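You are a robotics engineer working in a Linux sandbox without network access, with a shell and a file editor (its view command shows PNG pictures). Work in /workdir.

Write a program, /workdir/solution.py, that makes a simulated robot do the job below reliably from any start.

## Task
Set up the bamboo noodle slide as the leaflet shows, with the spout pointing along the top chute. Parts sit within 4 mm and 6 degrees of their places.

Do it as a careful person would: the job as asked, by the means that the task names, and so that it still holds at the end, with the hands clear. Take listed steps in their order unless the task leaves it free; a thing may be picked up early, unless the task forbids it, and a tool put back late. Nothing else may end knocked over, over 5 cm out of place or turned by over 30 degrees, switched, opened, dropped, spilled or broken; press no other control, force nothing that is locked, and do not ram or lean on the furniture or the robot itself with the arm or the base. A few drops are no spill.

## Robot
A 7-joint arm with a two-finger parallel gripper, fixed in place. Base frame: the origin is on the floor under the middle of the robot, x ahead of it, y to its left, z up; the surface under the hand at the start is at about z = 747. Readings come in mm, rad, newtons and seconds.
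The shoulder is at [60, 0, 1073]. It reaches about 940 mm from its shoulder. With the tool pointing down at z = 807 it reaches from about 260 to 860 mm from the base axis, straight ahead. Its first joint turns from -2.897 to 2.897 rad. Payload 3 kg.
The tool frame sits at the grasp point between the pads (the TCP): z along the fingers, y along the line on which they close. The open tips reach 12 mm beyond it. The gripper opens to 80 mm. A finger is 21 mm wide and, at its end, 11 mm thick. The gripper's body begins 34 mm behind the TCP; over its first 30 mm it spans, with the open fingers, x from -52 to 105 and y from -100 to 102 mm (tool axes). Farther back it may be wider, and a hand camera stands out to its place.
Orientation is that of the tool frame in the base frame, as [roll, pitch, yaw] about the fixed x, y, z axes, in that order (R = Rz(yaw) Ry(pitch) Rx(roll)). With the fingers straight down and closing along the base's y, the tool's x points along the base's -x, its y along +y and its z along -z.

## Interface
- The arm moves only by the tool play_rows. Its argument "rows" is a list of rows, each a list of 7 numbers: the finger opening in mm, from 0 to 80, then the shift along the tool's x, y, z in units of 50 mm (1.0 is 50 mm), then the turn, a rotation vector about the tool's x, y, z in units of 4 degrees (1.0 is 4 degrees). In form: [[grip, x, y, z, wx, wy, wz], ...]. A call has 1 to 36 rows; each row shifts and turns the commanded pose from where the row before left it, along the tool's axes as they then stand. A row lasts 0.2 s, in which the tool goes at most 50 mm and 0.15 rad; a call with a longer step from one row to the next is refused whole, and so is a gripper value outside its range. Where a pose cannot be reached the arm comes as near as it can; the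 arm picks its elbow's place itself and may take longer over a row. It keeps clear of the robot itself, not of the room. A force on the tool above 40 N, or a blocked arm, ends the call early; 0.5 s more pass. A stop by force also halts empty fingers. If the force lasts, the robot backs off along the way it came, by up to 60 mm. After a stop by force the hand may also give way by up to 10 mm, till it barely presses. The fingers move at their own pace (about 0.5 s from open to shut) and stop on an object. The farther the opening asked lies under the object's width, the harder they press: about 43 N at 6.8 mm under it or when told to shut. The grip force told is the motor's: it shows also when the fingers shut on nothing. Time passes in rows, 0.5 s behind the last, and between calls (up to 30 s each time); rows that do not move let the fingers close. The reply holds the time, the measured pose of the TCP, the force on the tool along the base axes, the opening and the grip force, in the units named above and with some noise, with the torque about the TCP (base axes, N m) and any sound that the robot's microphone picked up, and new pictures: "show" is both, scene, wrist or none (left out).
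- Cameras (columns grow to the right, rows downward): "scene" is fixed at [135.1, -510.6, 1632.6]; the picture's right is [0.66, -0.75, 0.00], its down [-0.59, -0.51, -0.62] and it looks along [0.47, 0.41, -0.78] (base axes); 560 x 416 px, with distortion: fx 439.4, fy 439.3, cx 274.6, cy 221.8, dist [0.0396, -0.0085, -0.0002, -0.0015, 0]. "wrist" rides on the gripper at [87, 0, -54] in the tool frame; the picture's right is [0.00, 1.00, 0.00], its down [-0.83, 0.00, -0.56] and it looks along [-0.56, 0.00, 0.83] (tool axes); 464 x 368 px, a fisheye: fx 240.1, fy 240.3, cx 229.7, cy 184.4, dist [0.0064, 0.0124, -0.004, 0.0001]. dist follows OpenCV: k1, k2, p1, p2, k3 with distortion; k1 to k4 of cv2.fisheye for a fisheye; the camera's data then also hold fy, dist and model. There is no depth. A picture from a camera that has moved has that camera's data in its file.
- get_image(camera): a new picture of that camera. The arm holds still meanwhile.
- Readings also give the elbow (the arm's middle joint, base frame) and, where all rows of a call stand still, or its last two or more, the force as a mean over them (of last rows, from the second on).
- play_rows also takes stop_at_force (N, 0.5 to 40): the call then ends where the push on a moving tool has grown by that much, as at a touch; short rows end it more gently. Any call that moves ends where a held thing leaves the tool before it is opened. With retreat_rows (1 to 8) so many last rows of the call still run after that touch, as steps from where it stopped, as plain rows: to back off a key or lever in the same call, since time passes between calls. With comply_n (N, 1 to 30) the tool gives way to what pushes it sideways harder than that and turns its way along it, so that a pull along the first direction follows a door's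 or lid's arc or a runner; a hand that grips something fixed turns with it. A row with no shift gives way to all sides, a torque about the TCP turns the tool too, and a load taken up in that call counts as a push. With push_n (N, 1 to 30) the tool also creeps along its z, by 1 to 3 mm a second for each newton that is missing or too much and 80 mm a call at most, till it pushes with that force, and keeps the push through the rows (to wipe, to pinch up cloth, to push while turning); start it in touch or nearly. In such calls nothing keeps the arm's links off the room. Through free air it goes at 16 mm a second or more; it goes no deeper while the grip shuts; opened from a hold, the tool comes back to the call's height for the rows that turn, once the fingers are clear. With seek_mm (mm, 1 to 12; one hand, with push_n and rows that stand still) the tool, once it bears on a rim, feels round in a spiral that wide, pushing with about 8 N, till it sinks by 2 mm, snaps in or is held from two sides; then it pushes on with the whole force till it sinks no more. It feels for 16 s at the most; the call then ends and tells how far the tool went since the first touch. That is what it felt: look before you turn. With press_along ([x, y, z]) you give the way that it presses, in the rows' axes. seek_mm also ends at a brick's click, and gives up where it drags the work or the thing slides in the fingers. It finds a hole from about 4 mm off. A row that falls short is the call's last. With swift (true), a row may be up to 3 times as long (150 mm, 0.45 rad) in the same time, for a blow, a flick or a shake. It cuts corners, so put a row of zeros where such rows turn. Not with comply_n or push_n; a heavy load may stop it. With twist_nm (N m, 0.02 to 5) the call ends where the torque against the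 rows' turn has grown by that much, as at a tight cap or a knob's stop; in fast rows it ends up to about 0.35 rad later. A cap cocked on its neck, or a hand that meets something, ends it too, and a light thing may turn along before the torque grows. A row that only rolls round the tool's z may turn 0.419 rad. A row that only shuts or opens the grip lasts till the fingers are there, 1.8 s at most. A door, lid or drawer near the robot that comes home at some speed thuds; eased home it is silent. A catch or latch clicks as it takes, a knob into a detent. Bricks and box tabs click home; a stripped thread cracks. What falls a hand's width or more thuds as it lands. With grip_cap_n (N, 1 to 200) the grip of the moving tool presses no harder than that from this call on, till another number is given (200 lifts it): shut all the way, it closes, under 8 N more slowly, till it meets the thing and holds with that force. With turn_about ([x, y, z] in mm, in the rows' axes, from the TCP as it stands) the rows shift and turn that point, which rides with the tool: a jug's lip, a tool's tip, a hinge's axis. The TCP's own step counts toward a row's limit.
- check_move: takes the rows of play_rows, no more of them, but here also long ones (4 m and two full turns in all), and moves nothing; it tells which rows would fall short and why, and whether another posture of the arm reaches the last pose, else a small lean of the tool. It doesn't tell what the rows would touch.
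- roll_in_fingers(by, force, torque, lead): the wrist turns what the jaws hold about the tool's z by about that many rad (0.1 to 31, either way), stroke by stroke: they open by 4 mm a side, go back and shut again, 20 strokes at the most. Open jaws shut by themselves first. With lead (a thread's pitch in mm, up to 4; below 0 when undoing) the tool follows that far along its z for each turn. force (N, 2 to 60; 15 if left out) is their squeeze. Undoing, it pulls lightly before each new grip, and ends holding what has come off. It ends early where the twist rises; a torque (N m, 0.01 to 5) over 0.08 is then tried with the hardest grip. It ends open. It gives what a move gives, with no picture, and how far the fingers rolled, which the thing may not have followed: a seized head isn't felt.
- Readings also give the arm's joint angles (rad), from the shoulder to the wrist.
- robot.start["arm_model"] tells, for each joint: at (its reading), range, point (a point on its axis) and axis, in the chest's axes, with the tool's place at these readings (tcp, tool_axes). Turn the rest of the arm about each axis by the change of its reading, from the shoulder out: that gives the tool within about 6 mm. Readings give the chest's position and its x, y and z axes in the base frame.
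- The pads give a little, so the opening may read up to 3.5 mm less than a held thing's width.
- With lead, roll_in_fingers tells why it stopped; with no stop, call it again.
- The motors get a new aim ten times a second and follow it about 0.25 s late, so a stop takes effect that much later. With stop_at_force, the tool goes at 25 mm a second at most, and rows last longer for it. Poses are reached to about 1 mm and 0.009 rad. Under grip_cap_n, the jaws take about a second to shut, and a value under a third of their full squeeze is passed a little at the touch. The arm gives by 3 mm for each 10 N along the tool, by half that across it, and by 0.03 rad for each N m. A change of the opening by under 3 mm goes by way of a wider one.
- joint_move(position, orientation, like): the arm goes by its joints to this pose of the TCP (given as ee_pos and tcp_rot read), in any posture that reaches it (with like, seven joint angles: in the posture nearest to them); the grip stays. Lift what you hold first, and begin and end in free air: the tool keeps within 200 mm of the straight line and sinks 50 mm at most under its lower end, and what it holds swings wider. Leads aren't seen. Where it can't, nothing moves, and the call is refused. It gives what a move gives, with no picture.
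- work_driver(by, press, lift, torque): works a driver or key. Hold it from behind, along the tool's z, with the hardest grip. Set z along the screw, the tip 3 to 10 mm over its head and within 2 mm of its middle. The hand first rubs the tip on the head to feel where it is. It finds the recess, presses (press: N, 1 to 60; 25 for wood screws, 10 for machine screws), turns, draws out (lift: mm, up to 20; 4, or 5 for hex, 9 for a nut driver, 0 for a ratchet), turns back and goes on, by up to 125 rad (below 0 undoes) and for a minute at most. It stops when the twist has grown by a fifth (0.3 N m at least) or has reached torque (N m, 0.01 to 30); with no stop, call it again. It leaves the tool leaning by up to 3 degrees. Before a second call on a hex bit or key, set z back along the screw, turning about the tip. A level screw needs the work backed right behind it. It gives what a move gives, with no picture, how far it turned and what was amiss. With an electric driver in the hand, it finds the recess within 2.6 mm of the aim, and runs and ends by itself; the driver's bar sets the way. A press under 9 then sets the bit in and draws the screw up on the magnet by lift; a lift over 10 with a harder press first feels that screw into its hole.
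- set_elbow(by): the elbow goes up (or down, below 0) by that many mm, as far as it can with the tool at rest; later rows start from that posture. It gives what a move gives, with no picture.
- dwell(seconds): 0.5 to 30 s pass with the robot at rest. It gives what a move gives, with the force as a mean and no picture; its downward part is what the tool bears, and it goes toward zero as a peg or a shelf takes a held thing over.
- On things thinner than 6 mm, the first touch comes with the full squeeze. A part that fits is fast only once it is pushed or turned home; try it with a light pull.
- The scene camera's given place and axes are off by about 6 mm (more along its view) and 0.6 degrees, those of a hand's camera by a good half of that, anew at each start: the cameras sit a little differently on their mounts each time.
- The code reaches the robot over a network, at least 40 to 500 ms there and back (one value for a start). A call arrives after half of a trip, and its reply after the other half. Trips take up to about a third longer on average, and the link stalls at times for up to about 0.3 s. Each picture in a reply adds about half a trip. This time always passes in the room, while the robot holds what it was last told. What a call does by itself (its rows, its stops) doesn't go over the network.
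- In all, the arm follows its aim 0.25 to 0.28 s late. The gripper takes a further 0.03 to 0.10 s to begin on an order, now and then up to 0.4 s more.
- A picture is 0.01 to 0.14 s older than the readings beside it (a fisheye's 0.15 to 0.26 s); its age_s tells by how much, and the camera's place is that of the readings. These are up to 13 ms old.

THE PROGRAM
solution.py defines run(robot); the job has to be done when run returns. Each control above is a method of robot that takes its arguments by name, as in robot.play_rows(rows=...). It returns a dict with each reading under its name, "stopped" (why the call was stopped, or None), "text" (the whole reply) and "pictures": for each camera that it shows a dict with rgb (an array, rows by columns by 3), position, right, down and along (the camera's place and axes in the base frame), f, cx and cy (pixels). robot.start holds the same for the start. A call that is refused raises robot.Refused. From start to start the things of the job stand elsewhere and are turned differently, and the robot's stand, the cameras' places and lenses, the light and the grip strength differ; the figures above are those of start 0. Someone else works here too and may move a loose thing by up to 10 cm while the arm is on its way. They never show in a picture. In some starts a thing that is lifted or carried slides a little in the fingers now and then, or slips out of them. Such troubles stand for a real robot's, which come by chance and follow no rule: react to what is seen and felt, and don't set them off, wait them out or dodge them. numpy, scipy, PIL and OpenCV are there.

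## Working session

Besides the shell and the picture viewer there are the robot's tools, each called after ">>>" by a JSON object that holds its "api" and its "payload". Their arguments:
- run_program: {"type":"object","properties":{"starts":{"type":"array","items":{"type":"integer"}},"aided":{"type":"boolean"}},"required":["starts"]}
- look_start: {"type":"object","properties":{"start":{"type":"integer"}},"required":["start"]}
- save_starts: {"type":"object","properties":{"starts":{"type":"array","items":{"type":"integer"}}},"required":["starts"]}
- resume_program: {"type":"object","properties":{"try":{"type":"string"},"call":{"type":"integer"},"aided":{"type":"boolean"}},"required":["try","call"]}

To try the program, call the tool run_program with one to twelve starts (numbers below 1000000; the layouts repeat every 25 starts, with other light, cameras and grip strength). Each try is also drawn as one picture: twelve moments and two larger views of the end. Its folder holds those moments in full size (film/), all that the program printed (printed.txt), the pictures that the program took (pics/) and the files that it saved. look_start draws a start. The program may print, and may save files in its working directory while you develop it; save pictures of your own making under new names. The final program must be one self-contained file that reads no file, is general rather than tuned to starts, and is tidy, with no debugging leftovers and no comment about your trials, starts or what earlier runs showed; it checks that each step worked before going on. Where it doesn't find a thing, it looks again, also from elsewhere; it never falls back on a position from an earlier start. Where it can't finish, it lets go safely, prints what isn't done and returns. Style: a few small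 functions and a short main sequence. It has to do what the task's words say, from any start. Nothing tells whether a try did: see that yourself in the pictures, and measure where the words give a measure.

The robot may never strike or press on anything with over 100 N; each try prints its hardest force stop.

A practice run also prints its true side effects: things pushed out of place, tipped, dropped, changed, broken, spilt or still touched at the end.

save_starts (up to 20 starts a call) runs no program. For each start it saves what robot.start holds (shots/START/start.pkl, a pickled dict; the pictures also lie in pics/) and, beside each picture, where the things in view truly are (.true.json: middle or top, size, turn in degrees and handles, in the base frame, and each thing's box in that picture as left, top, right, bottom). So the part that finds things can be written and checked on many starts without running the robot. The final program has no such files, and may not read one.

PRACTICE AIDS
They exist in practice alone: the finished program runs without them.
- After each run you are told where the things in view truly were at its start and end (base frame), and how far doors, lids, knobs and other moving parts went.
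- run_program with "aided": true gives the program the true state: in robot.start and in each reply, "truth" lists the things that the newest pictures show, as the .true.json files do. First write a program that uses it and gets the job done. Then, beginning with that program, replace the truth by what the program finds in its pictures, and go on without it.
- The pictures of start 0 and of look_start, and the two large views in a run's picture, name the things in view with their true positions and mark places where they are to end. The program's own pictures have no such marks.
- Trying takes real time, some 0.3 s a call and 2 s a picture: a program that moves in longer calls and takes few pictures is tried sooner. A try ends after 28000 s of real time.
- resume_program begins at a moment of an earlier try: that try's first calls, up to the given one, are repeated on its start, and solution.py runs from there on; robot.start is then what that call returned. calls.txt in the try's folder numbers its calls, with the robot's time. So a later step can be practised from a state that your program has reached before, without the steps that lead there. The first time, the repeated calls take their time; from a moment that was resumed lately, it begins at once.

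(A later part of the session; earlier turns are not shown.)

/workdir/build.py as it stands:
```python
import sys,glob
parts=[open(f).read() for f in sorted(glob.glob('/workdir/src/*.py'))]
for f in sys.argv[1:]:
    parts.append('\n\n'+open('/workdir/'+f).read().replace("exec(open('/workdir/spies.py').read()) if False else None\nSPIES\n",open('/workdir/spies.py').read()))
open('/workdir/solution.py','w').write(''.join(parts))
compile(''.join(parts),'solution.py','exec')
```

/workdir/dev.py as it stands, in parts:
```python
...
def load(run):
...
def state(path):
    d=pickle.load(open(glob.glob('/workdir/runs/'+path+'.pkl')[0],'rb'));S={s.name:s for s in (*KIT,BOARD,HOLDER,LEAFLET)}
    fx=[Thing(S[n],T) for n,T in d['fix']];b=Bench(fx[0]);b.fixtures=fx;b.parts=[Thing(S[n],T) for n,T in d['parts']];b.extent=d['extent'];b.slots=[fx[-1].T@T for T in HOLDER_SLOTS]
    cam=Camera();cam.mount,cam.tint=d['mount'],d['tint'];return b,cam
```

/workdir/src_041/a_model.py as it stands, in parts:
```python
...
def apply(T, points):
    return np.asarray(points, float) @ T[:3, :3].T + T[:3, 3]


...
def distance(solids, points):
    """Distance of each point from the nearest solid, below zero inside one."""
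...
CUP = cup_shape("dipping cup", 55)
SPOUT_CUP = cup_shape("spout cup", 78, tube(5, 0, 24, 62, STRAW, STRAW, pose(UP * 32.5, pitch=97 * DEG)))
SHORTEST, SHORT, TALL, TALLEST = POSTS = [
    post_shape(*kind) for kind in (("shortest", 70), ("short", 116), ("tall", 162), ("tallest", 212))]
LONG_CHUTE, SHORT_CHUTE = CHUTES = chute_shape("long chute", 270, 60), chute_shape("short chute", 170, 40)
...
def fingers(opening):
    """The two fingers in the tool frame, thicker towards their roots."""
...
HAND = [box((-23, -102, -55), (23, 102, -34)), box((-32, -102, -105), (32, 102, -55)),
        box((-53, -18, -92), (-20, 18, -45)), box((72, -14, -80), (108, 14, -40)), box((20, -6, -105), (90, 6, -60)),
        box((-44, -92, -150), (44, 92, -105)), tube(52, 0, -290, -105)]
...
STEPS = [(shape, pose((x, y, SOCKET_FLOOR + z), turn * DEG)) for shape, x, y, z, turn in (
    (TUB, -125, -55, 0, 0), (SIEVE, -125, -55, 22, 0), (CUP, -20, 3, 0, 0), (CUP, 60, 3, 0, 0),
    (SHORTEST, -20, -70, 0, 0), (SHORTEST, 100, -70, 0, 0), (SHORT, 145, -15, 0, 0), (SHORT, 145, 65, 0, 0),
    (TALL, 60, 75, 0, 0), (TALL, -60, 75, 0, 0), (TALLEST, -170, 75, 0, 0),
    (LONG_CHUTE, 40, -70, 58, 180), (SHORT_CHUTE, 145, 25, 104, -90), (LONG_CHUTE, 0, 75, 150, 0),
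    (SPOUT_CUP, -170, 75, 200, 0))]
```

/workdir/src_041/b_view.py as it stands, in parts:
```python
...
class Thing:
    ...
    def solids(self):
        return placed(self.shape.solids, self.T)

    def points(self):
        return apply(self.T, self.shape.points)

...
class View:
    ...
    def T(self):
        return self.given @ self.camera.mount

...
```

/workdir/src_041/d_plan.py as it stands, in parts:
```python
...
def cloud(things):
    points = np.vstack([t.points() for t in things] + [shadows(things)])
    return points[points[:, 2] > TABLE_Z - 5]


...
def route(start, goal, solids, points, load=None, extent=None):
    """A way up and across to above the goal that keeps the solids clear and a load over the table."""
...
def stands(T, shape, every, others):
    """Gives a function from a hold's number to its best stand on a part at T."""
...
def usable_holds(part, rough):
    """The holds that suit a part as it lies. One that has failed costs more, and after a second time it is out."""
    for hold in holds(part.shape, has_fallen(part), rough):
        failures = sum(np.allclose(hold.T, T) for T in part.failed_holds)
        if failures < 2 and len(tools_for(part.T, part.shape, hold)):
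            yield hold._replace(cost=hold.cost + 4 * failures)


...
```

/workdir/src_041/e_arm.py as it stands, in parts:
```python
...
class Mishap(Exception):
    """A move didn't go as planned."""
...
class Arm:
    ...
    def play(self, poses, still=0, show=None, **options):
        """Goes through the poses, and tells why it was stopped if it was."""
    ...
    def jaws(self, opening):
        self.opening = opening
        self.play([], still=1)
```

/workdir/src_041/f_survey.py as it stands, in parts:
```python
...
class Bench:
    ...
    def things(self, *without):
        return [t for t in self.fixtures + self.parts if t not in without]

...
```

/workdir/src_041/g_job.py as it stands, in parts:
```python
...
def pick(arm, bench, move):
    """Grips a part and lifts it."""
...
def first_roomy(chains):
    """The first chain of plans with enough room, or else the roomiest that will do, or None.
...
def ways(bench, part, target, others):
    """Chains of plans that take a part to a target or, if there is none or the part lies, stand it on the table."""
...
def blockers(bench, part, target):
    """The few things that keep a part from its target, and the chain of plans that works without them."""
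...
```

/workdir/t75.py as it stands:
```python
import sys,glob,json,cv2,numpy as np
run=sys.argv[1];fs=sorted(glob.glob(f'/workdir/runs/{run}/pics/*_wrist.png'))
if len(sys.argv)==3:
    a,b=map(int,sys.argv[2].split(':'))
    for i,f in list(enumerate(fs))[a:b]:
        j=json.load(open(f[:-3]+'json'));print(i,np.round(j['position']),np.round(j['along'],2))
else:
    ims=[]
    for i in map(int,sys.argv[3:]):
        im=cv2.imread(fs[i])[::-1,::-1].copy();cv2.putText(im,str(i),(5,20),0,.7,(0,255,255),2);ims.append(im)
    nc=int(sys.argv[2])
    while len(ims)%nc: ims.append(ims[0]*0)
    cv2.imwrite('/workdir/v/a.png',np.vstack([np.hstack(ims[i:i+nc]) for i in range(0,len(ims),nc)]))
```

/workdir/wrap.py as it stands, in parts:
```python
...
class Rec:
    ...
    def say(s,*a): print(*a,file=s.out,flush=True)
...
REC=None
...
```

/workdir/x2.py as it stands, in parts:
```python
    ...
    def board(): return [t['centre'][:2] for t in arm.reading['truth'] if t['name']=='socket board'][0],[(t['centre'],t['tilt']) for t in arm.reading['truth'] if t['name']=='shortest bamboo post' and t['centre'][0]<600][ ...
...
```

```bash
cd /workdir; cat > t83.py <<'EOF'
from t18 import *
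STEPS[:]=[STEPS[10],STEPS[14]]
for a in sys.argv[1:]:
    b,cam=state(a);part=[t for t in b.parts if t.shape is SPOUT_CUP][0]
    print(a,(inv(b.board.T)@part.T).round(2))
    for t in b.things(part):
        d=distance(t.solids(),part.points()).min()
        if d<60: print('  near',t.shape.name,round(d,1),apply(inv(b.board.T),t.T[:3,3]).round())
    for name,others in (('none',[]),('fixtures',b.fixtures),('all',b.things(part))):
        every=list(usable_holds(part,True));pick=stands(part.T,part.shape,every,others or [b.board])
        g=[pick(i).gap for i in range(len(every))];print(name,len(every),sorted(np.round(g,1))[::-1][:12])
    t=time.time();print('blockers',[(x.shape.name) for x in blockers(b,part,b.board.T@STEPS[1][1])[0]],time.time()-t)
    ch=first_roomy(ways(b,part,b.board.T@STEPS[1][1],list(b.fixtures)));print(ch and [(m.gap,apply(inv(b.board.T),m.target[:3,3]).round()) for m in ch])
EOF
python t83.py 041_start128/state125 041_start134/state69; python t75.py 041_start134 3 22 23 24 2>&1 | tail -1
```

```text
041_start128/state125 [[  0.96  -0.18   0.23 273.54]
 [ -0.22   0.06   0.97 125.59]
 [ -0.19  -0.98   0.02  21.1 ]
 [  0.     0.     0.     1.  ]]
  near board 51.4 [ 0. -0.  0.]
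  near holder 23.5 [ 36. 182.   0.]
  near sieve 9.6 [335.  67.  -1.]
none 30 [np.float64(21.2), np.float64(21.2), np.float64(17.8), np.float64(17.8), np.float64(15.6), np.float64(15.6), np.float64(14.9), np.float64(12.2), np.float64(12.2), np.float64(11.6), np.float64(4.5), np.float64(4.5)]
fixtures 30 [np.float64(21.2), np.float64(21.2), np.float64(17.8), np.float64(17.8), np.float64(15.6), np.float64(15.4), np.float64(14.9), np.float64(12.2), np.float64(12.2), np.float64(11.6), np.float64(4.5), np.float64(4.5)]
all 30 [np.float64(21.2), np.float64(19.7), np.float64(17.8), np.float64(17.8), np.float64(15.6), np.float64(15.4), np.float64(12.2), np.float64(12.2), np.float64(4.5), np.float64(4.5), np.float64(2.9), np.float64(2.9)]
blockers ['short post', 'dipping cup'] 11.274159908294678
[(np.float64(17.839582016293093), array([364.,  55.,  24.])), (np.float64(10.4811321363959), array([400.,  40.,   0.]))]
041_start134/state69 [[  0.94   0.33  -0.06 -53.42]
 [ -0.05  -0.02  -1.    -3.14]
 [ -0.33   0.94   0.    49.37]
 [  0.     0.     0.     1.  ]]
  near board -0.2 [0. 0. 0.]
none 146 [np.float64(30.0), np.float64(30.0), np.float64(30.0), np.float64(30.0), np.float64(30.0), np.float64(30.0), np.float64(28.4), np.float64(28.4), np.float64(27.6), np.float64(27.6), np.float64(27.2), np.float64(27.2)]
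fixtures 146 [np.float64(30.0), np.float64(30.0), np.float64(30.0), np.float64(30.0), np.float64(30.0), np.float64(30.0), np.float64(28.4), np.float64(28.4), np.float64(27.6), np.float64(27.6), np.float64(27.2), np.float64(27.2)]
all 146 [np.float64(30.0), np.float64(30.0), np.float64(30.0), np.float64(30.0), np.float64(29.8), np.float64(29.8), np.float64(28.4), np.float64(28.4), np.float64(27.6), np.float64(27.6), np.float64(27.2), np.float64(27.2)]
blockers ['long chute'] 21.05245018005371
[(np.float64(27.18700449169671), array([321., -37.,  25.])), (np.float64(7.48628592400587), array([360., -40.,   0.]))]
```

```bash
cd /workdir; cat > x10.py <<'EOF'
# dev: drop late parts on purpose in transit
import random
_cross=Arm.cross;DROPS=Counter();RNG=random.Random(int(time.time()*1000)+id(DROPS))
def _cross2(s,goal,things,extent=None):
    if s.load and norm((goal-s.T)[:2,3])>60 and sum(DROPS.values())<3+(s.load.shape is SPOUT_CUP) and not DROPS[s.load.shape] and RNG.random()<DROP_P.get(s.load.shape,0):
        DROPS[s.load.shape]+=1
        solids = HAND + fingers(max(s.width, s.opening)) + s.load.solids()
        way = route(s.aim, goal, solids, cloud(things),s.load,extent);k=RNG.randint(1,len(way))
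        s.play(way[:k]);REC.say('DROP',s.load.shape.name,k,'of',len(way),'foot height',round((s.T@s.load.T)[2,3]-747))
        s.jaws(min(80,s.width+8));s.play([],still=2);s.jaws(0);raise Mishap('dropped on purpose')
    return _cross(s,goal,things,extent)
Arm.cross=_cross2
DROP_P={SPOUT_CUP:1,TALLEST:.15,TALL:.15,SHORT:.12,SHORTEST:.12,CUP:.1,LONG_CHUTE:.08,SHORT_CHUTE:.1}
EOF
python build.py wrap.py x10.py
```

```text
(no output)
```

>>> {"api": "run_program", "payload": {"starts": [136,137,138,139,140,141,142,143], "aided": true}}

```text
start 136: the program ran to its end; ended at 802 s after 310 calls; force stops 0; side effects: none; picture: runs/042_start136/film.png
truly, at the start (base frame, mm): socket board middle [317.0, 389.0, 760.0], turned -45.0 degrees; shortest bamboo post middle [360.0, 789.0, 782.0], turned 176.0 degrees; shortest bamboo post middle [522.0, 566.0, 782.0], turned -168.0 degrees; short bamboo post middle [450.0, 520.0, 809.0], turned -49.0 degrees; short bamboo post middle [560.0, 393.0, 809.0], turned -49.0 degrees; tall bamboo post middle [339.0, 646.0, 832.0], turned -49.0 degrees; tall bamboo post middle [486.0, 477.0, 832.0], turned -49.0 degrees; tallest bamboo post middle [413.0, 562.0, 857.0], turned -49.0 degrees; long bamboo chute middle [153.0, 609.0, 777.0], turned 46.0 degrees; short bamboo chute middle [87.0, 655.0, 776.0], turned -139.0 degrees; long bamboo chute middle [77.0, 843.0, 777.0], turned -108.0 degrees; bamboo dipping cup middle [649.0, -32.0, 774.0], turned -16.0 degrees; bamboo dipping cup middle [653.0, 116.0, 774.0], turned -104.0 degrees; bamboo spout cup middle [744.0, 205.0, 786.0], turned 98.0 degrees; small cedar tub middle [506.0, 164.0, 772.0], turned 14.0 degrees; woven noodle sieve middle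 [655.0, 344.0, 768.0], turned -45.0 degrees
truly, at the end (base frame, mm): socket board middle [317.0, 389.0, 760.0], turned -45.0 degrees; shortest bamboo post middle [253.0, 354.0, 790.0], turned -24.0 degrees; shortest bamboo post middle [338.0, 269.0, 790.0], turned 117.0 degrees; short bamboo post middle [465.0, 333.0, 813.0], turned -19.0 degrees; short bamboo post middle [409.0, 276.0, 813.0], turned -49.0 degrees; tall bamboo post middle [412.0, 400.0, 836.0], turned -89.0 degrees; tall bamboo post middle [327.0, 485.0, 836.0], turned -67.0 degrees; tallest bamboo post middle [249.0, 562.0, 861.0], turned -29.0 degrees; long bamboo chute middle [370.0, 442.0, 935.0], turned -45.0 degrees; short bamboo chute middle [437.0, 304.0, 888.0], turned -135.0 degrees; long bamboo chute middle [296.0, 312.0, 843.0], turned 135.0 degrees; bamboo dipping cup middle [361.0, 348.0, 782.0], turned 64.0 degrees; bamboo dipping cup middle [304.0, 404.0, 782.0], turned -112.0 degrees; bamboo spout cup middle [263.0, 549.0, 994.0], turned -44.0 degrees; small cedar tub middle [189.0, 438.0, 780.0], turned 63.0 degrees; woven noodle sieve middle [190.0, 438.0, 798.0], turned 15.0 degrees
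Trying again: dropped on purpose
Trying again: dropped on purpose
Trying again: dropped on purpose
The slide is set up.
cpu 103

start 137: the program ran to its end; ended at 634 s after 267 calls; force stops 0; side effects: none; picture: runs/042_start137/film.png
truly, at the start (base frame, mm): socket board middle [394.0, 399.0, 760.0], turned -48.0 degrees; shortest bamboo post middle [632.0, 561.0, 782.0], turned -24.0 degrees; shortest bamboo post middle [536.0, 717.0, 782.0], turned -8.0 degrees; short bamboo post middle [527.0, 519.0, 809.0], turned -47.0 degrees; short bamboo post middle [641.0, 396.0, 809.0], turned -47.0 degrees; tall bamboo post middle [413.0, 642.0, 832.0], turned -47.0 degrees; tall bamboo post middle [565.0, 478.0, 832.0], turned -47.0 degrees; tallest bamboo post middle [489.0, 560.0, 857.0], turned -47.0 degrees; long bamboo chute middle [226.0, 609.0, 777.0], turned 47.0 degrees; short bamboo chute middle [171.0, 691.0, 776.0], turned -142.0 degrees; long bamboo chute middle [143.0, 793.0, 777.0], turned -142.0 degrees; bamboo dipping cup middle [662.0, 20.0, 774.0], turned 144.0 degrees; bamboo dipping cup middle [680.0, 231.0, 774.0], turned 36.0 degrees; bamboo spout cup middle [854.0, 181.0, 786.0], turned -97.0 degrees; small cedar tub middle [591.0, 131.0, 772.0], turned 59.0 degrees; woven noodle sieve middle [776.0, 63.0, 768.0], turned -52.0 degrees
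truly, at the end (base frame, mm): socket board middle [394.0, 399.0, 760.0], turned -48.0 degrees; short bamboo post middle [539.0, 335.0, 813.0], turned 163.0 degrees; short bamboo post middle [479.0, 281.0, 813.0], turned -17.0 degrees; tall bamboo post middle [489.0, 404.0, 836.0], turned -65.0 degrees; tall bamboo post middle [409.0, 494.0, 836.0], turned -7.0 degrees; tallest bamboo post middle [335.0, 576.0, 861.0], turned -36.0 degrees; long bamboo chute middle [450.0, 449.0, 935.0], turned -48.0 degrees; short bamboo chute middle [509.0, 308.0, 888.0], turned -138.0 degrees; long bamboo chute middle [368.0, 323.0, 843.0], turned 132.0 degrees; bamboo dipping cup middle [436.0, 356.0, 782.0], turned -147.0 degrees; bamboo dipping cup middle [383.0, 415.0, 782.0], turned 36.0 degrees; bamboo spout cup middle [349.0, 561.0, 994.0], turned -47.0 degrees; small cedar tub middle [270.0, 455.0, 780.0], turned 108.0 degrees; woven noodle sieve middle [270.0, 456.0, 798.0], turned 11.0 degrees; post holder middle [527.0, 519.0, 757.0], turned -47.0 degrees
Trying again: dropped on purpose
The slide is set up.
cpu 78

start 138: the program ran to its end; ended at 899 s after 364 calls; force stops 0; side effects: none; picture: runs/042_start138/film.png
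truly, at the start (base frame, mm): socket board middle [399.0, 415.0, 760.0], turned -49.0 degrees; shortest bamboo post middle [617.0, 523.0, 782.0], turned 93.0 degrees; shortest bamboo post middle [492.0, 683.0, 782.0], turned -46.0 degrees; short bamboo post middle [532.0, 532.0, 809.0], turned -45.0 degrees; short bamboo post middle [651.0, 413.0, 809.0], turned -45.0 degrees; tall bamboo post middle [413.0, 651.0, 832.0], turned -45.0 degrees; tall bamboo post middle [571.0, 492.0, 832.0], turned -45.0 degrees; tallest bamboo post middle [492.0, 571.0, 857.0], turned -45.0 degrees; long bamboo chute middle [254.0, 641.0, 777.0], turned 45.0 degrees; short bamboo chute middle [218.0, 716.0, 776.0], turned -127.0 degrees; long bamboo chute middle [99.0, 749.0, 777.0], turned -136.0 degrees; bamboo dipping cup middle [887.0, 155.0, 774.0], turned 159.0 degrees; bamboo dipping cup middle [605.0, 234.0, 774.0], turned 43.0 degrees; bamboo spout cup middle [590.0, 117.0, 786.0], turned -122.0 degrees; small cedar tub middle [658.0, 35.0, 772.0], turned 136.0 degrees; woven noodle sieve middle [737.0, 175.0, 768.0], turned -125.0 degrees
truly, at the end (base frame, mm): socket board middle [399.0, 415.0, 760.0], turned -49.0 degrees; shortest bamboo post middle [411.0, 294.0, 790.0], turned -48.0 degrees; shortest bamboo post middle [333.0, 385.0, 790.0], turned -6.0 degrees; short bamboo post middle [543.0, 348.0, 813.0], turned -70.0 degrees; short bamboo post middle [482.0, 296.0, 813.0], turned -44.0 degrees; tall bamboo post middle [416.0, 510.0, 836.0], turned -44.0 degrees; tall bamboo post middle [494.0, 419.0, 836.0], turned -74.0 degrees; tallest bamboo post middle [344.0, 593.0, 861.0], turned -37.0 degrees; long bamboo chute middle [456.0, 464.0, 935.0],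 turned -49.0 degrees; short bamboo chute middle [513.0, 322.0, 888.0], turned -139.0 degrees; long bamboo chute middle [372.0, 340.0, 843.0], turned 131.0 degrees; bamboo dipping cup middle [389.0, 431.0, 782.0], turned -30.0 degrees; bamboo dipping cup middle [440.0, 371.0, 782.0], turned -139.0 degrees; bamboo spout cup middle [356.0, 578.0, 994.0], turned -49.0 degrees; small cedar tub middle [276.0, 473.0, 780.0], turned -165.0 degrees; woven noodle sieve middle [276.0, 472.0, 798.0], turned -73.0 degrees
Trying again: stopped in row 8: the held thing left the tool; the commanded pose is now the measured one
Trying again: dropped on purpose
Trying again: dropped on purpose
The slide is set up.
cpu 119

start 139: the program ran to its end; ended at 1344 s after 580 calls; force stops 0; side effects: none; picture: runs/042_start139/film.png
truly, at the start (base frame, mm): socket board middle [384.0, 445.0, 760.0], turned -47.0 degrees; shortest bamboo post middle [548.0, 614.0, 782.0], turned -155.0 degrees; shortest bamboo post middle [732.0, 385.0, 782.0], turned 64.0 degrees; short bamboo post middle [496.0, 567.0, 809.0], turned -45.0 degrees; short bamboo post middle [615.0, 448.0, 809.0], turned -45.0 degrees; tall bamboo post middle [378.0, 686.0, 832.0], turned -45.0 degrees; tall bamboo post middle [536.0, 527.0, 832.0], turned -45.0 degrees; tallest bamboo post middle [457.0, 607.0, 857.0], turned -45.0 degrees; long bamboo chute middle [198.0, 641.0, 777.0], turned 51.0 degrees; short bamboo chute middle [135.0, 717.0, 776.0], turned -138.0 degrees; long bamboo chute middle [76.0, 827.0, 777.0], turned 47.0 degrees; bamboo dipping cup middle [836.0, 201.0, 774.0], turned 97.0 degrees; bamboo dipping cup middle [634.0, 1.0, 774.0], turned 67.0 degrees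; bamboo spout cup middle [690.0, 86.0, 786.0], turned 36.0 degrees; small cedar tub middle [543.0, 177.0, 772.0], turned 153.0 degrees; woven noodle sieve middle [657.0, 290.0, 768.0], turned 19.0 degrees
truly, at the end (base frame, mm): socket board middle [384.0, 445.0, 760.0], turned -47.0 degrees; shortest bamboo post middle [401.0, 324.0, 790.0], turned -134.0 degrees; shortest bamboo post middle [319.0, 411.0, 790.0], turned 125.0 degrees; short bamboo post middle [530.0, 383.0, 813.0], turned -134.0 degrees; short bamboo post middle [472.0, 328.0, 813.0], turned -35.0 degrees; tall bamboo post middle [480.0, 453.0, 836.0], turned -95.0 degrees; tall bamboo post middle [397.0, 540.0, 836.0], turned -106.0 degrees; tallest bamboo post middle [322.0, 620.0, 861.0], turned -37.0 degrees; long bamboo chute middle [439.0, 496.0, 935.0], turned -46.0 degrees; short bamboo chute middle [502.0, 355.0, 888.0], turned -137.0 degrees; long bamboo chute middle [360.0, 368.0, 843.0], turned 133.0 degrees; bamboo dipping cup middle [373.0, 460.0, 782.0], turned -40.0 degrees; bamboo dipping cup middle [427.0, 402.0, 782.0], turned 109.0 degrees; bamboo spout cup middle [335.0, 606.0, 994.0], turned -47.0 degrees; small cedar tub middle [259.0, 498.0, 780.0], turned -162.0 degrees; woven noodle sieve middle [259.0, 497.0, 798.0], turned 57.0 degrees
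Trying again: stopped in row 1: the held thing left the tool; the commanded pose is now the measured one
Trying again: dropped on purpose
Trying again: the tallest post doesn't go in
Trying again: dropped on purpose
Trying again: dropped on purpose
Trying again: the tall post isn't where it was
Trying again: dropped on purpose
Trying again: the spout cup isn't where it was
Trying again: stopped in row 8: the held thing left the tool; the commanded pose is now the measured one
The slide is set up.
cpu 200

start 140: the program ran to its end; ended at 1813 s after 590 calls; force stops 0; side effects: slide top was dropped, not set down; slide head was dropped, not set down; slide chute2 was dropped, not set down; picture: runs/042_start140/film.png
truly, at the start (base frame, mm): socket board middle [439.0, 418.0, 760.0], turned -46.0 degrees; shortest bamboo post middle [415.0, 808.0, 782.0], turned -67.0 degrees; shortest bamboo post middle [740.0, 399.0, 782.0], turned -169.0 degrees; short bamboo post middle [553.0, 586.0, 809.0], turned -43.0 degrees; short bamboo post middle [676.0, 472.0, 809.0], turned -43.0 degrees; tall bamboo post middle [430.0, 701.0, 832.0], turned -43.0 degrees; tall bamboo post middle [594.0, 548.0, 832.0], turned -43.0 degrees; tallest bamboo post middle [512.0, 625.0, 857.0], turned -43.0 degrees; long bamboo chute middle [88.0, 809.0, 777.0], turned 43.0 degrees; short bamboo chute middle [217.0, 649.0, 776.0], turned -124.0 degrees; long bamboo chute middle [207.0, 823.0, 777.0], turned -136.0 degrees; bamboo dipping cup middle [760.0, 55.0, 774.0], turned -137.0 degrees; bamboo dipping cup middle [784.0, 159.0, 774.0], turned -28.0 degrees; bamboo spout cup middle [853.0, 288.0, 786.0], turned -125.0 degrees; small cedar tub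 middle [613.0, 184.0, 772.0], turned -132.0 degrees; woven noodle sieve middle [711.0, 301.0, 768.0], turned -45.0 degrees
truly, at the end (base frame, mm): socket board middle [439.0, 418.0, 760.0], turned -46.0 degrees; shortest bamboo post middle [457.0, 297.0, 790.0], turned 27.0 degrees; shortest bamboo post middle [374.0, 384.0, 790.0], turned -137.0 degrees; short bamboo post middle [586.0, 357.0, 813.0], turned -148.0 degrees; short bamboo post middle [528.0, 303.0, 813.0], turned -13.0 degrees; tall bamboo post middle [538.0, 429.0, 837.0], turned -88.0 degrees; tall bamboo post middle [458.0, 517.0, 837.0], turned -57.0 degrees; tallest bamboo post middle [365.0, 603.0, 864.0], turned -148.0 degrees; long bamboo chute middle [416.0, 341.0, 843.0], turned 134.0 degrees; short bamboo chute middle [625.0, 310.0, 831.0], turned 140.0 degrees; long bamboo chute middle [509.0, 409.0, 834.0], turned -45.0 degrees; bamboo dipping cup middle [482.0, 376.0, 782.0], turned -126.0 degrees; bamboo dipping cup middle [424.0, 432.0, 787.0], turned -20.0 degrees; bamboo spout cup middle [525.0, 561.0, 776.0], turned -32.0 degrees; small cedar tub middle [313.0, 470.0, 780.0], turned -86.0 degrees; woven noodle sieve middle [313.0, 470.0, 798.0], turned -6.0 degrees
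Trying again: stopped in row 15: the held thing left the tool; the commanded pose is now the measured one
Trying again: dropped on purpose
Trying again: dropped on purpose
Trying again: dropped on purpose
Trying again: stopped in row 7: the held thing left the tool; the commanded pose is now the measured one
Trying again: dropped on purpose
Trying again: no room to set the long chute down
Stopped: the short chute wasn't found. Not set up: short chute, long chute, spout cup.
cpu 817

start 141: the program ran to its end; ended at 1018 s after 358 calls; force stops 0; side effects: none; picture: runs/042_start141/film.png
truly, at the start (base frame, mm): socket board middle [522.0, -47.0, 760.0], turned -92.0 degrees; shortest bamboo post middle [811.0, 7.0, 782.0], turned -89.0 degrees; shortest bamboo post middle [835.0, -71.0, 782.0], turned -29.0 degrees; short bamboo post middle [694.0, -49.0, 809.0], turned -91.0 degrees; short bamboo post middle [692.0, -217.0, 809.0], turned -91.0 degrees; tall bamboo post middle [697.0, 119.0, 832.0], turned -91.0 degrees; tall bamboo post middle [694.0, -105.0, 832.0], turned -91.0 degrees; tallest bamboo post middle [695.0, 7.0, 857.0], turned -91.0 degrees; long bamboo chute middle [541.0, 222.0, 777.0], turned 2.0 degrees; short bamboo chute middle [527.0, 319.0, 776.0], turned -5.0 degrees; long bamboo chute middle [631.0, 454.0, 777.0], turned 179.0 degrees; bamboo dipping cup middle [551.0, -600.0, 774.0], turned 96.0 degrees; bamboo dipping cup middle [490.0, -444.0, 774.0], turned 78.0 degrees; bamboo spout cup middle [683.0, -532.0, 786.0], turned 108.0 degrees; small cedar tub middle [507.0, -340.0, 772.0], turned -87.0 degrees; woven noodle sieve middle [716.0, -376.0, 768.0], turned -16.0 degrees
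truly, at the end (base frame, mm): socket board middle [522.0, -47.0, 760.0], turned -92.0 degrees; short bamboo post middle [583.0, -194.0, 813.0], turned -161.0 degrees; short bamboo post middle [503.0, -192.0, 813.0], turned -71.0 degrees; tall bamboo post middle [595.0, -110.0, 836.0], turned -110.0 degrees; tall bamboo post middle [599.0, 11.0, 836.0], turned -66.0 degrees; tallest bamboo post middle [602.0, 120.0, 861.0], turned -90.0 degrees; long bamboo chute middle [598.0, -50.0, 935.0], turned -91.0 degrees; short bamboo chute middle [543.0, -194.0, 888.0], turned 179.0 degrees; long bamboo chute middle [451.0, -85.0, 843.0], turned 88.0 degrees; bamboo dipping cup middle [524.0, -108.0, 782.0], turned 117.0 degrees; bamboo dipping cup middle [526.0, -27.0, 782.0], turned 100.0 degrees; bamboo spout cup middle [602.0, 101.0, 994.0], turned -92.0 degrees; small cedar tub middle [471.0, 78.0, 780.0], turned -37.0 degrees; woven noodle sieve middle [472.0, 77.0, 798.0], turned 30.0 degrees; post holder middle [694.0, -49.0, 757.0], turned -91.0 degrees
Trying again: dropped on purpose
Trying again: dropped on purpose
Trying again: stopped in row 7: the held thing left the tool; the commanded pose is now the measured one
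Trying again: the short chute isn't where it was
Trying again: dropped on purpose
The slide is set up.
cpu 151

start 142: the program ran to its end; ended at 787 s after 300 calls; force stops 0; side effects: none; picture: runs/042_start142/film.png
truly, at the start (base frame, mm): socket board middle [618.0, 140.0, 760.0], turned -84.0 degrees; shortest bamboo post middle [819.0, 471.0, 782.0], turned -116.0 degrees; shortest bamboo post middle [878.0, 133.0, 782.0], turned -115.0 degrees; short bamboo post middle [816.0, 148.0, 809.0], turned -90.0 degrees; short bamboo post middle [814.0, -20.0, 809.0], turned -90.0 degrees; tall bamboo post middle [817.0, 316.0, 832.0], turned -90.0 degrees; tall bamboo post middle [815.0, 92.0, 832.0], turned -90.0 degrees; tallest bamboo post middle [816.0, 204.0, 857.0], turned -90.0 degrees; long bamboo chute middle [634.0, 415.0, 777.0], turned 1.0 degrees; short bamboo chute middle [630.0, 514.0, 776.0], turned -180.0 degrees; long bamboo chute middle [712.0, 621.0, 777.0], turned 7.0 degrees; bamboo dipping cup middle [517.0, -196.0, 774.0], turned 172.0 degrees; bamboo dipping cup middle [697.0, -362.0, 774.0], turned 7.0 degrees; bamboo spout cup middle [795.0, -307.0, 786.0], turned -119.0 degrees; small cedar tub middle [616.0, -152.0, 772.0], turned -93.0 degrees; woven noodle sieve middle [755.0, -159.0, 768.0], turned 5.0 degrees
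truly, at the end (base frame, mm): socket board middle [618.0, 140.0, 760.0], turned -84.0 degrees; shortest bamboo post middle [546.0, 153.0, 790.0], turned -47.0 degrees; shortest bamboo post middle [559.0, 33.0, 790.0], turned -64.0 degrees; short bamboo post middle [697.0, 3.0, 813.0], turned 11.0 degrees; short bamboo post middle [618.0, -5.0, 813.0], turned -91.0 degrees; tall bamboo post middle [686.0, 208.0, 836.0], turned -158.0 degrees; tall bamboo post middle [698.0, 89.0, 836.0], turned -119.0 degrees; tallest bamboo post middle [674.0, 317.0, 861.0], turned -80.0 degrees; long bamboo chute middle [576.0, 536.0, 777.0], turned -92.0 degrees; short bamboo chute middle [745.0, -288.0, 776.0], turned -21.0 degrees; long bamboo chute middle [553.0, 94.0, 843.0], turned 96.0 degrees; bamboo dipping cup middle [617.0, 160.0, 782.0], turned -178.0 degrees; bamboo dipping cup middle [627.0, 81.0, 782.0], turned 68.0 degrees; bamboo spout cup middle [838.0, 173.0, 794.0], turned -86.0 degrees; small cedar tub middle [550.0, 259.0, 780.0], turned -45.0 degrees; woven noodle sieve middle [550.0, 258.0, 798.0], turned 46.0 degrees
Trying again: dropped on purpose
Trying again: dropped on purpose
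Stopped: no way to move the spout cup. Not set up: short chute, long chute, spout cup.
cpu 120

start 143: the program ran to its end; ended at 765 s after 311 calls; force stops 0; side effects: none; picture: runs/042_start143/film.png
truly, at the start (base frame, mm): socket board middle [360.0, 451.0, 760.0], turned -42.0 degrees; shortest bamboo post middle [392.0, 755.0, 782.0], turned 21.0 degrees; shortest bamboo post middle [556.0, 638.0, 782.0], turned -32.0 degrees; short bamboo post middle [496.0, 567.0, 809.0], turned -45.0 degrees; short bamboo post middle [615.0, 448.0, 809.0], turned -45.0 degrees; tall bamboo post middle [378.0, 686.0, 832.0], turned -45.0 degrees; tall bamboo post middle [536.0, 528.0, 832.0], turned -45.0 degrees; tallest bamboo post middle [457.0, 607.0, 857.0], turned -45.0 degrees; long bamboo chute middle [231.0, 676.0, 777.0], turned 46.0 degrees; short bamboo chute middle [147.0, 699.0, 776.0], turned -135.0 degrees; long bamboo chute middle [15.0, 776.0, 777.0], turned -174.0 degrees; bamboo dipping cup middle [635.0, 199.0, 774.0], turned 135.0 degrees; bamboo dipping cup middle [740.0, 137.0, 774.0], turned -137.0 degrees; bamboo spout cup middle [767.0, 240.0, 786.0], turned 32.0 degrees; small cedar tub middle [505.0, 182.0, 772.0], turned 140.0 degrees; woven noodle sieve middle [664.0, 339.0, 768.0], turned -146.0 degrees
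truly, at the end (base frame, mm): socket board middle [360.0, 451.0, 760.0], turned -42.0 degrees; shortest bamboo post middle [298.0, 413.0, 790.0], turned 72.0 degrees; shortest bamboo post middle [388.0, 332.0, 790.0], turned 148.0 degrees; short bamboo post middle [511.0, 403.0, 813.0], turned -104.0 degrees; short bamboo post middle [458.0, 343.0, 813.0], turned -15.0 degrees; tall bamboo post middle [454.0, 467.0, 836.0], turned -74.0 degrees; tall bamboo post middle [365.0, 548.0, 836.0], turned -32.0 degrees; tallest bamboo post middle [284.0, 621.0, 861.0], turned -30.0 degrees; long bamboo chute middle [411.0, 508.0, 935.0], turned -42.0 degrees; short bamboo chute middle [485.0, 373.0, 888.0], turned -132.0 degrees; long bamboo chute middle [343.0, 373.0, 843.0], turned 138.0 degrees; bamboo dipping cup middle [347.0, 466.0, 782.0], turned 146.0 degrees; bamboo dipping cup middle [406.0, 413.0, 782.0], turned -97.0 degrees; bamboo spout cup middle [299.0, 608.0, 994.0], turned -42.0 degrees; small cedar tub middle [231.0, 494.0, 780.0], turned -168.0 degrees; woven noodle sieve middle [231.0, 493.0, 798.0], turned -83.0 degrees
Trying again: dropped on purpose
The slide is set up.
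cpu 100
```

```bash
cd /workdir && ls && diff -rq src src_041; wc -l src/*.py; ls runs | tail -20
```

```text
build.py
cam.py
colstat.py
dev.py
e1.py
e2.py
ed.py
ev_cases.py
fitb.py
fitb2.py
keep
keep.py
lib0.py
mc0.py
mc1.py
mc2.py
mon.sh
mon.txt
mont.py
mount0.npy
o1.txt
o2.txt
pics
pics.py
rec_cases.py
runs
seq
seq_new
seq_old
shots
solution.py
spies.py
spout.pkl
spoutT.pkl
src
src_022
src_023
src_024
src_029
src_030
src_030b
src_033
src_034
src_034b
src_035
src_036
src_041
start0
t1.py
t10.py
t11.py
t12.py
t13.py
t14.py
t15.py
t16.py
t17.py
t18.py
t19.py
t2.py
t20.py
t21.py
t22.py
t23.py
t24.py
t25.py
t26.py
t27.py
t28.py
t29.py
t3.py
t30.py
t31.py
t32.py
t33.py
t34.py
t35.py
t36.py
t37.py
t38.py
t39.py
t4.py
t40.py
t41.py
t42.py
t43.py
t44.py
t45.py
t46.py
t47.py
t48.py
t49.py
t5.py
t50.py
t51.py
t52.py
t53.py
t54.py
t55.py
t56.py
t57.py
t58.py
t59.py
t6.py
t60.py
t61.py
t62.py
t63.py
t64.py
t65.py
t66.py
t67.py
t68.py
t69.py
t7.py
t70.py
t71.py
t72.py
t73.py
t74.py
t75.py
t76.py
t77.py
t78.py
t79.py
t8.py
t80.py
t81.py
t82.py
t83.py
t9.py
tl.py
tr.py
unw.py
v
wrap.py
x1.py
x10.py
x2.py
x3.py
x4.py
x6.py
x7.py
x8.py
x9.py
  313 src/a_model.py
  220 src/b_view.py
  153 src/c_find.py
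  307 src/d_plan.py
   81 src/e_arm.py
  258 src/f_survey.py
  369 src/g_job.py
 1701 total
040_start124
040_start125
040_start126
040_start127
041_start128
041_start129
041_start130
041_start131
041_start132
041_start133
041_start134
041_start135
042_start136
042_start137
042_start138
042_start139
042_start140
042_start141
042_start142
042_start143
```

```bash
cd /workdir && cat src/g_job.py
```

```text
# ---------------------------------------------------------------- moving a part

HOVER = 55.0
# Where to try after a miss, as seen from the camera: farther, nearer, and to the sides.
NUDGES = [(0, 0), (0, 0), (2.5, 0), (-2.5, 0), (0, 2.5), (0, -2.5), (5, 0), (-5, 0), (9, 0), (-9, 0)]
# How poor a fit has to be for a held part to be sought elsewhere, and where: along, down (mm) and swung (degrees).
SLIDES = [(0.8, list(product((-12, -6, 0, 6, 12), (0, 6), [0]))),
          (0.55, list(product((-8, 0, 8), range(-6, 37, 6), range(-24, 25, 6))))]


def sight(part, view, bench):
    """Brings a part's place up to date from a close picture."""
    seen = refit(part, [view], bench)
    if seen.support < CLEAR and not has_fallen(part):
        seen = best_of([seen, settle(part, [view], bench.things(part), UPRIGHT)])
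    if seen.support < FAINT:
        bench.lose(part)
        raise Mishap(f"the {part.shape.name} isn't where it was")
    part.T = seen.thing.T


def backed(T, by):
    """A tool pose drawn upward, the way that the open fingers slide past what stands between them."""
    return shifted(T, unit(UP - T[2, 1] * T[:3, 1]) * by)


def close_in(arm, bench, move, grip):
    """Brings the open fingers round a part, looking again on the way down."""
    part, arm.opening = move.part, move.hold.opening
    if not arm.cross(backed(move.pick, HOVER), bench.things()):
        raise Mishap(f"no free way to the {part.shape.name}")
    for height in (HOVER, HOVER / 2, 0):
        goal = backed(part.T @ grip, height)
        sight(part, arm.look(goal) if height else arm.look(goal, 4, stop_at_force=8), bench)
        off = untwist(inv(move.pick) @ part.T @ grip)
        if norm(off[:3]) > 12 or norm(off[3:]) > 12 * DEG:
            raise Mishap(f"the {part.shape.name} doesn't stand as planned")
    if norm((part.T @ grip - arm.T)[:3, 3]) > 2.5:
        arm.move(part.T @ grip, 3, stop_at_force=8)


def pick(arm, bench, move):
    """Grips a part and lifts it."""
    part, grip = move.part, inv(move.part.T) @ move.pick
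    close_in(arm, bench, move, grip)
    askew = untwist(inv(arm.T) @ part.T @ grip) * [1, 0, 1, 0, 1, 0]
    arm.jaws(0)
    if abs(arm.width - move.hold.width + 1.5) > 3 or arm.width < SHUT:
        arm.jaws(move.hold.opening)
        bench.lose(part)
        raise Mishap(f"the {part.shape.name} isn't between the fingers")
    arm.load = Thing(part.shape, twist(askew) @ inv(grip))
    arm.move(shifted(arm.T, UP * 30), 8)


def measure(arm, bench, part, view):
    """Finds how the part sits in the fingers, where it may have slid along, slid down or swung."""
    def fitted(T):
        return fit(Thing(part.shape, T), [view], bench.things(part), IN_HAND, (5, 3, 2, 1), view.tool)

    seen = fitted(view.tool @ arm.load.T)
    for doubtful, slides in SLIDES:
        if seen.support < doubtful:
            slid = [fitted(shifted(view.tool @ pose((along, 0, 0), pitch=swing * DEG) @ arm.load.T, -UP * drop))
                    for along, drop, swing in slides]
            best = fitted(best_of(slid).thing.T)
            seen = best if best.support > 1.15 * seen.support else seen
    if seen.support < FAINT:
        raise Mishap(f"the {part.shape.name} can't be seen in the fingers")
    part.T, arm.load.T = seen.thing.T, inv(view.tool) @ seen.thing.T


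def bring_over(arm, bench, part, hold, target, above):
    """Carries the held part to above its target, with the hand turned where it has room."""
    others = bench.things(part)
    for _ in range(3):
        hold = hold._replace(T=inv(arm.load.T))
        _, gap, stand = best_stand(target, part.shape, hold, cloud(others), lift_height(target, others))
        if gap < 1 or not arm.cross(shifted(stand, UP * (above + 20)), others, bench.extent):
            raise Mishap(f"no room to set the {part.shape.name} down")
        measure(arm, bench, part, arm.look())
        slide = untwist(arm.load.T @ hold.T)
        if norm(slide[:3]) < 6 and norm(slide[3:]) < 4 * DEG:
            return stand @ inv(hold.T)
    raise Mishap(f"the {part.shape.name} keeps sliding")


def align(arm, bench, part, spot, above):
    """Lowers the held part to just over a spot in the board's frame, seeing both in one picture.

    Gives the tool's pose that seats the part.
    """
    target = bench.board.T @ spot
    for extra in (12, 6, 2, 0, 0):
        view = arm.look(shifted(target @ inv(arm.load.T), UP * (above + extra)), 20)
        measure(arm, bench, part, view)
        expected, target = target, bench.follow_board([view]) @ spot
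        if norm((target - expected)[:3, 3]) > 15:
            raise Mishap("the board has moved")
        error = untwist(inv(part.T) @ shifted(target, UP * (above + extra)))
        if extra < 10 and norm(error[:2]) < 1 and norm(error[3:]) < 0.012:
            break
    return target @ inv(arm.load.T)


def insert(arm, seated, slack):
    """Feeds the held part down by touch, giving way to the socket's chamfer. Tells whether it got there."""
    for _ in range(3):
        arm.play(arm.line(shifted(arm.aim, UP * (seated[2, 3] - 4 - arm.aim[2, 3])), 2), stop_at_force=5, comply_n=1.5)
        if arm.width < SHUT:
            raise Mishap("the part slipped out")
        height = arm.T[2, 3]
        if height - seated[2, 3] < slack:
            return True
        arm.play([], still=12, push_n=7, comply_n=1.5, press_along=(-arm.T[2, :3]).tolist())
        if height - arm.T[2, 3] < 1.5:
            break
    return False


def seen_seated(arm, bench, part, *spots):
    """A chute can reach its depth with one foot still on top of a peg."""
    view = arm.look()
    measure(arm, bench, part, view)
    board = bench.follow_board([view])
    return any(sits(part, board @ spot) for spot in spots)


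def put(arm, bench, part, hold, target):
    """Sets the held part into its place, lets go and looks at it."""
    socket = target[2, 3] > TABLE_Z + 2 and target[2, 2] > 0.9
    stacked = target[2, 3] > TABLE_Z + 50
    above = 18 if stacked else 24
    spot = inv(bench.board.T) @ bring_over(arm, bench, part, hold, target, above)
    for nudge in NUDGES:
        aim = shifted(spot, pose(yaw=heading(inv(bench.board.T) @ arm.T @ DOWNWARD))[:3, :2] @ nudge)
        if insert(arm, align(arm, bench, part, aim, above), 4 if socket else 8):
            if not stacked or seen_seated(arm, bench, part, spot, aim):
                break
        arm.play(arm.line(shifted(arm.T, UP * 20), 4), comply_n=2)
    else:
        raise Mishap(f"the {part.shape.name} doesn't go in")
    arm.load, part.T = None, bench.board.T @ spot
    arm.jaws(hold.opening)
    if distance(placed(fingers(hold.opening), backed(arm.T, 15)), part.points()).min() < -2:
        arm.move(arm.T @ pose(-UP * 30), 8)
    view = arm.look(backed(arm.T, HOVER), 12)
    bench.follow_board([view])
    sight(part, view, bench)
    if sits(part, bench.board.T @ spot):
        part.T = bench.board.T @ spot


def let_go(arm):
    """Lowers whatever the fingers still hold until it rests, opens them and lifts the hand."""
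    if arm.load and arm.width > SHUT:
        arm.play(arm.line(shifted(arm.T, UP * (TABLE_Z + 15 - arm.T[2, 3])), 3), stop_at_force=4)
        arm.jaws(min(80.0, arm.width + 14))
    arm.load = None
    arm.play(arm.line(backed(arm.T, 40), 10))


def take_back(arm, bench, move, origin):
    """Returns a held part to where it was picked up: by sight if that works, else by touch."""
    part = move.part
    with suppress(Mishap):
        if arm.width > SHUT:
            put(arm, bench, part, move.hold, origin)
    with suppress(Mishap):
        if arm.load and arm.width > SHUT:
            arm.cross(shifted(move.pick, UP * HOVER), bench.things(part), bench.extent)
    if arm.load:
        part.T = arm.T @ arm.load.T
        bench.lose(part)


def carry(arm, bench, move):
    """Takes a part to its target. If that fails, it goes back where it was or is noted as lost."""
    part, origin = move.part, move.part.T
    part.moves += 1
    try:
        pick(arm, bench, move)
        origin = part.T
        put(arm, bench, part, move.hold, move.target)
    except Mishap:
        if arm.load:
            take_back(arm, bench, move, origin)
        let_go(arm)
        part.failed_holds += (move.hold.T,)
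        raise
    finally:
        if has_fallen(part):
            bench.lose(part)  # only a look from several sides tells where its ends are


# ---------------------------------------------------------------- choosing the next move

PATIENCE = 18  # moves and mishaps in a row that finish no step
TIGHT, ROOMY = 1, 7  # gaps round the hand that will just do, and that are enough
FARTHEST = 800.0  # how far out a part may be left to wait


def ways_to_rest(part):
    """Level poses on the table, a quarter turn apart: from upright to the one with the side up that is up now."""
    if not has_fallen(part):
        return [np.eye(4)]
    if part.shape in CHUTES:
        side = np.copysign(90 * DEG, part.T[2, 1])
        turns = [pose(roll=side), pose(roll=np.pi) @ pose(pitch=-CHUTE_SLOPE)][:1 + (part.T[2, 2] < -0.5)]
    else:
        turns = [pose(pitch=-90 * DEG) @ pose(yaw=-np.arctan2(part.T[2, 1], part.T[2, 0]))]
    return [np.eye(4)] + [resting(part.shape, turn) for turn in turns]


def free_spots(bench, shape, others, rest=np.eye(4)):
    """Poses in which a part can wait, on the open table or else in the holder; the roomiest first."""
    lying = rest[2, 2] < 0.7
    turns = range(0, 360, 30) if lying else range(0, 360, 45) if shape in TURN_MATTERS else [0]
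    few, nearest, spots = apply(rest, shape.points[::len(shape.points) // 16]), KDTree(cloud(others)[:, :2]), []
    for x, y, turn in product(range(-560, 561, 40), range(-120, 401, 40), turns):
        at = apply(bench.board.T, (x, y, 0))
        T = pose(at, np.arctan2(at[1], at[0]) + turn * DEG)
        own = apply(T, few)[:, :2]
        gap = min(nearest.query(own, distance_upper_bound=130)[0].min(), margin(bench.extent, own) + 5, 130)
        if gap > 30 and norm(at[:2]) < FARTHEST:
            spots.append((gap - 0.25 * abs(norm(at[:2]) - 600), turn, T @ rest))
    chosen = {turn: [] for turn in turns}
    for _, turn, T in sorted(spots, key=lambda spot: -spot[0]):
        if all(norm(T[:3, 3] - at) > 70 for at in chosen[turn]) and len(chosen[turn]) < 16:
            chosen[turn].append(T[:3, 3])
            yield T
    if shape in POSTS and not lying:
        yield from (T for T in bench.slots if vacant(T, others))


def gap_of(chain):
    return min(move.gap for move in chain)


def first_roomy(chains):
    """The first chain of plans with enough room, or else the roomiest that will do, or None.

    Each time that a part has been moved, less room is asked for its last move.
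    """
    tight = []
    for chain in chains:
        if gap_of(chain) >= max(TIGHT, ROOMY - 1.5 * chain[-1].part.moves):
            return chain
        tight += [chain] * int(gap_of(chain) >= TIGHT)
    return max(tight, key=lambda chain: gap_of(chain) - len(chain), default=None)


def by_stages(to, shape, stages, others):
    """A chain of plans through the poses, if the later ones can be done."""
    onward = []
    for spot, goal in zip(stages, stages[1:]):
        onward.append(planner(Thing(shape, spot), others)(goal))
        if onward[-1].gap < TIGHT:
            return onward
    return [to(stages[0]), *onward]


def ways(bench, part, target, others):
    """Chains of plans that take a part to a target or, if there is none or the part lies, stand it on the table."""
    to, shape, turns = planner(part, others, rough=True), part.shape, ways_to_rest(part)
    if target is not None:
        yield [planner(part, others)(target)]
    if to(part.T).gap < TIGHT:
        return
    last = [] if target is None or has_fallen(part) else [target]
    for i, rest in enumerate(turns):
        for spot in free_spots(bench, shape, others, rest):
            yield by_stages(to, shape, [spot @ inv(rest) @ turn for turn in turns[i::-1]] + last, others)


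def in_the_way(thing, chain):
    points = cloud([thing])
    return any(hand_room([move.pick, move.place], move.hold.opening, points).min() < min(move.gap, ROOMY) - 0.01
               or distance(placed(move.part.shape.solids, move.target), points).min() < 30
               or covered(move.part.T, move.part.shape, [thing]) for move in chain)


def blockers(bench, part, target):
    """The few things that keep a part from its target, and the chain of plans that works without them."""
    built, others, found = list(filter(None, bench.placed())), list(bench.fixtures), []
    chain = first_roomy(ways(bench, part, target, others))
    loose = sorted((t for t in bench.parts if t not in built), key=lambda t: (-t.moves, t.shape.height))
    for thing in built + loose:
        if chain and thing is not part:
            other = first_roomy(ways(bench, part, target, others + [thing])) if in_the_way(thing, chain) else chain
            if other and (thing in built or gap_of(other) > min(gap_of(chain), ROOMY) - 2):
                chain, others = other, others + [thing]
            else:
                found.append(thing)
    return (built[-1:] if set(found) & set(built) else found[::-1]), chain


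def ways_to_make_room(bench, part, target, depth=2):
    """Plans that move aside what blocks a part, or what blocks that in turn. Steps are undone from the last."""
    found, chain = blockers(bench, part, target)
    if chain and not found and depth > 1:
        yield chain
    for thing in found:
        others = bench.things(thing)
        to = planner(thing, others, rough=True)
        yield from ([to(spot)] for spot in free_spots(bench, thing.shape, others)
                    if not in_the_way(Thing(thing.shape, spot), chain))
    for thing in found * (depth > 1):
        yield from ways_to_make_room(bench, thing, None, depth - 1)


def strays(part):
    """Whether a loose part has tipped or come to rest on top of something."""
    return part.T[2, 2] < 0.99 or part.T[2, 3] > TABLE_Z + HOLDER_FLOOR + 2.5


def next_move(bench):
    """The plan for the first step that isn't done, or for what has to be moved before it."""
    built = bench.placed()
    shape, spot = STEPS[built.index(None)]
    loose, target = [t for t in bench.parts if t not in built], bench.board.T @ spot
    part = max((t for t in loose if t.shape is shape or strays(t)),
               key=lambda t: (strays(t), t.shape is shape and min(planner(t, bench.things(t))(target).gap, 20)))
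    target = target if part.shape is shape else None
    chain = first_roomy(one_after_another(ways(bench, part, target, bench.things(part)),
                                          ways_to_make_room(bench, part, target)))
    if not chain:
        raise Defeat(f"no way to move the {part.shape.name}")
    return chain[0]


def build(arm, bench):
    """Does the first step that isn't done, again and again, until all are and a last look agrees."""
    in_doubt, most_done, rounds_left = False, 0, PATIENCE
    while rounds_left:
        try:
            if in_doubt:
                in_doubt = False
                review(bench, look_at(arm, spots_of(bench.board, ROUNDS[0]), bench.things()))
            while bench.lost:
                find_again(arm, bench, max(bench.lost, key=lambda t: t.shape.size))
            if None in bench.placed():
                carry(arm, bench, next_move(bench))
            else:
                review(bench, look_at(arm, spots_of(bench.board, OVER_BOARD), bench.things()))
                if not bench.lost:
                    return
        except Mishap as mishap:
            print(f"Trying again: {mishap}")
            in_doubt = not bench.lost
        done = len(STEPS) - bench.placed().count(None)
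        most_done, rounds_left = max(most_done, done), PATIENCE if done > most_done else rounds_left - 1
    raise Defeat("no headway")


def run(robot):
    arm, bench = Arm(robot), None
    try:
        bench = survey(arm)
        build(arm, bench)
        print("The slide is set up.")
    except (Defeat, Mishap, robot.Refused) as reason:
        placed = bench.placed() if bench else [None] * len(STEPS)
        undone = [shape.name for (shape, _), part in zip(STEPS, placed) if part is None]
        print(f"Stopped: {reason}. Not set up: {', '.join(undone) or 'nothing, but the last look failed'}.")
        with suppress(robot.Refused):
            let_go(arm)
```

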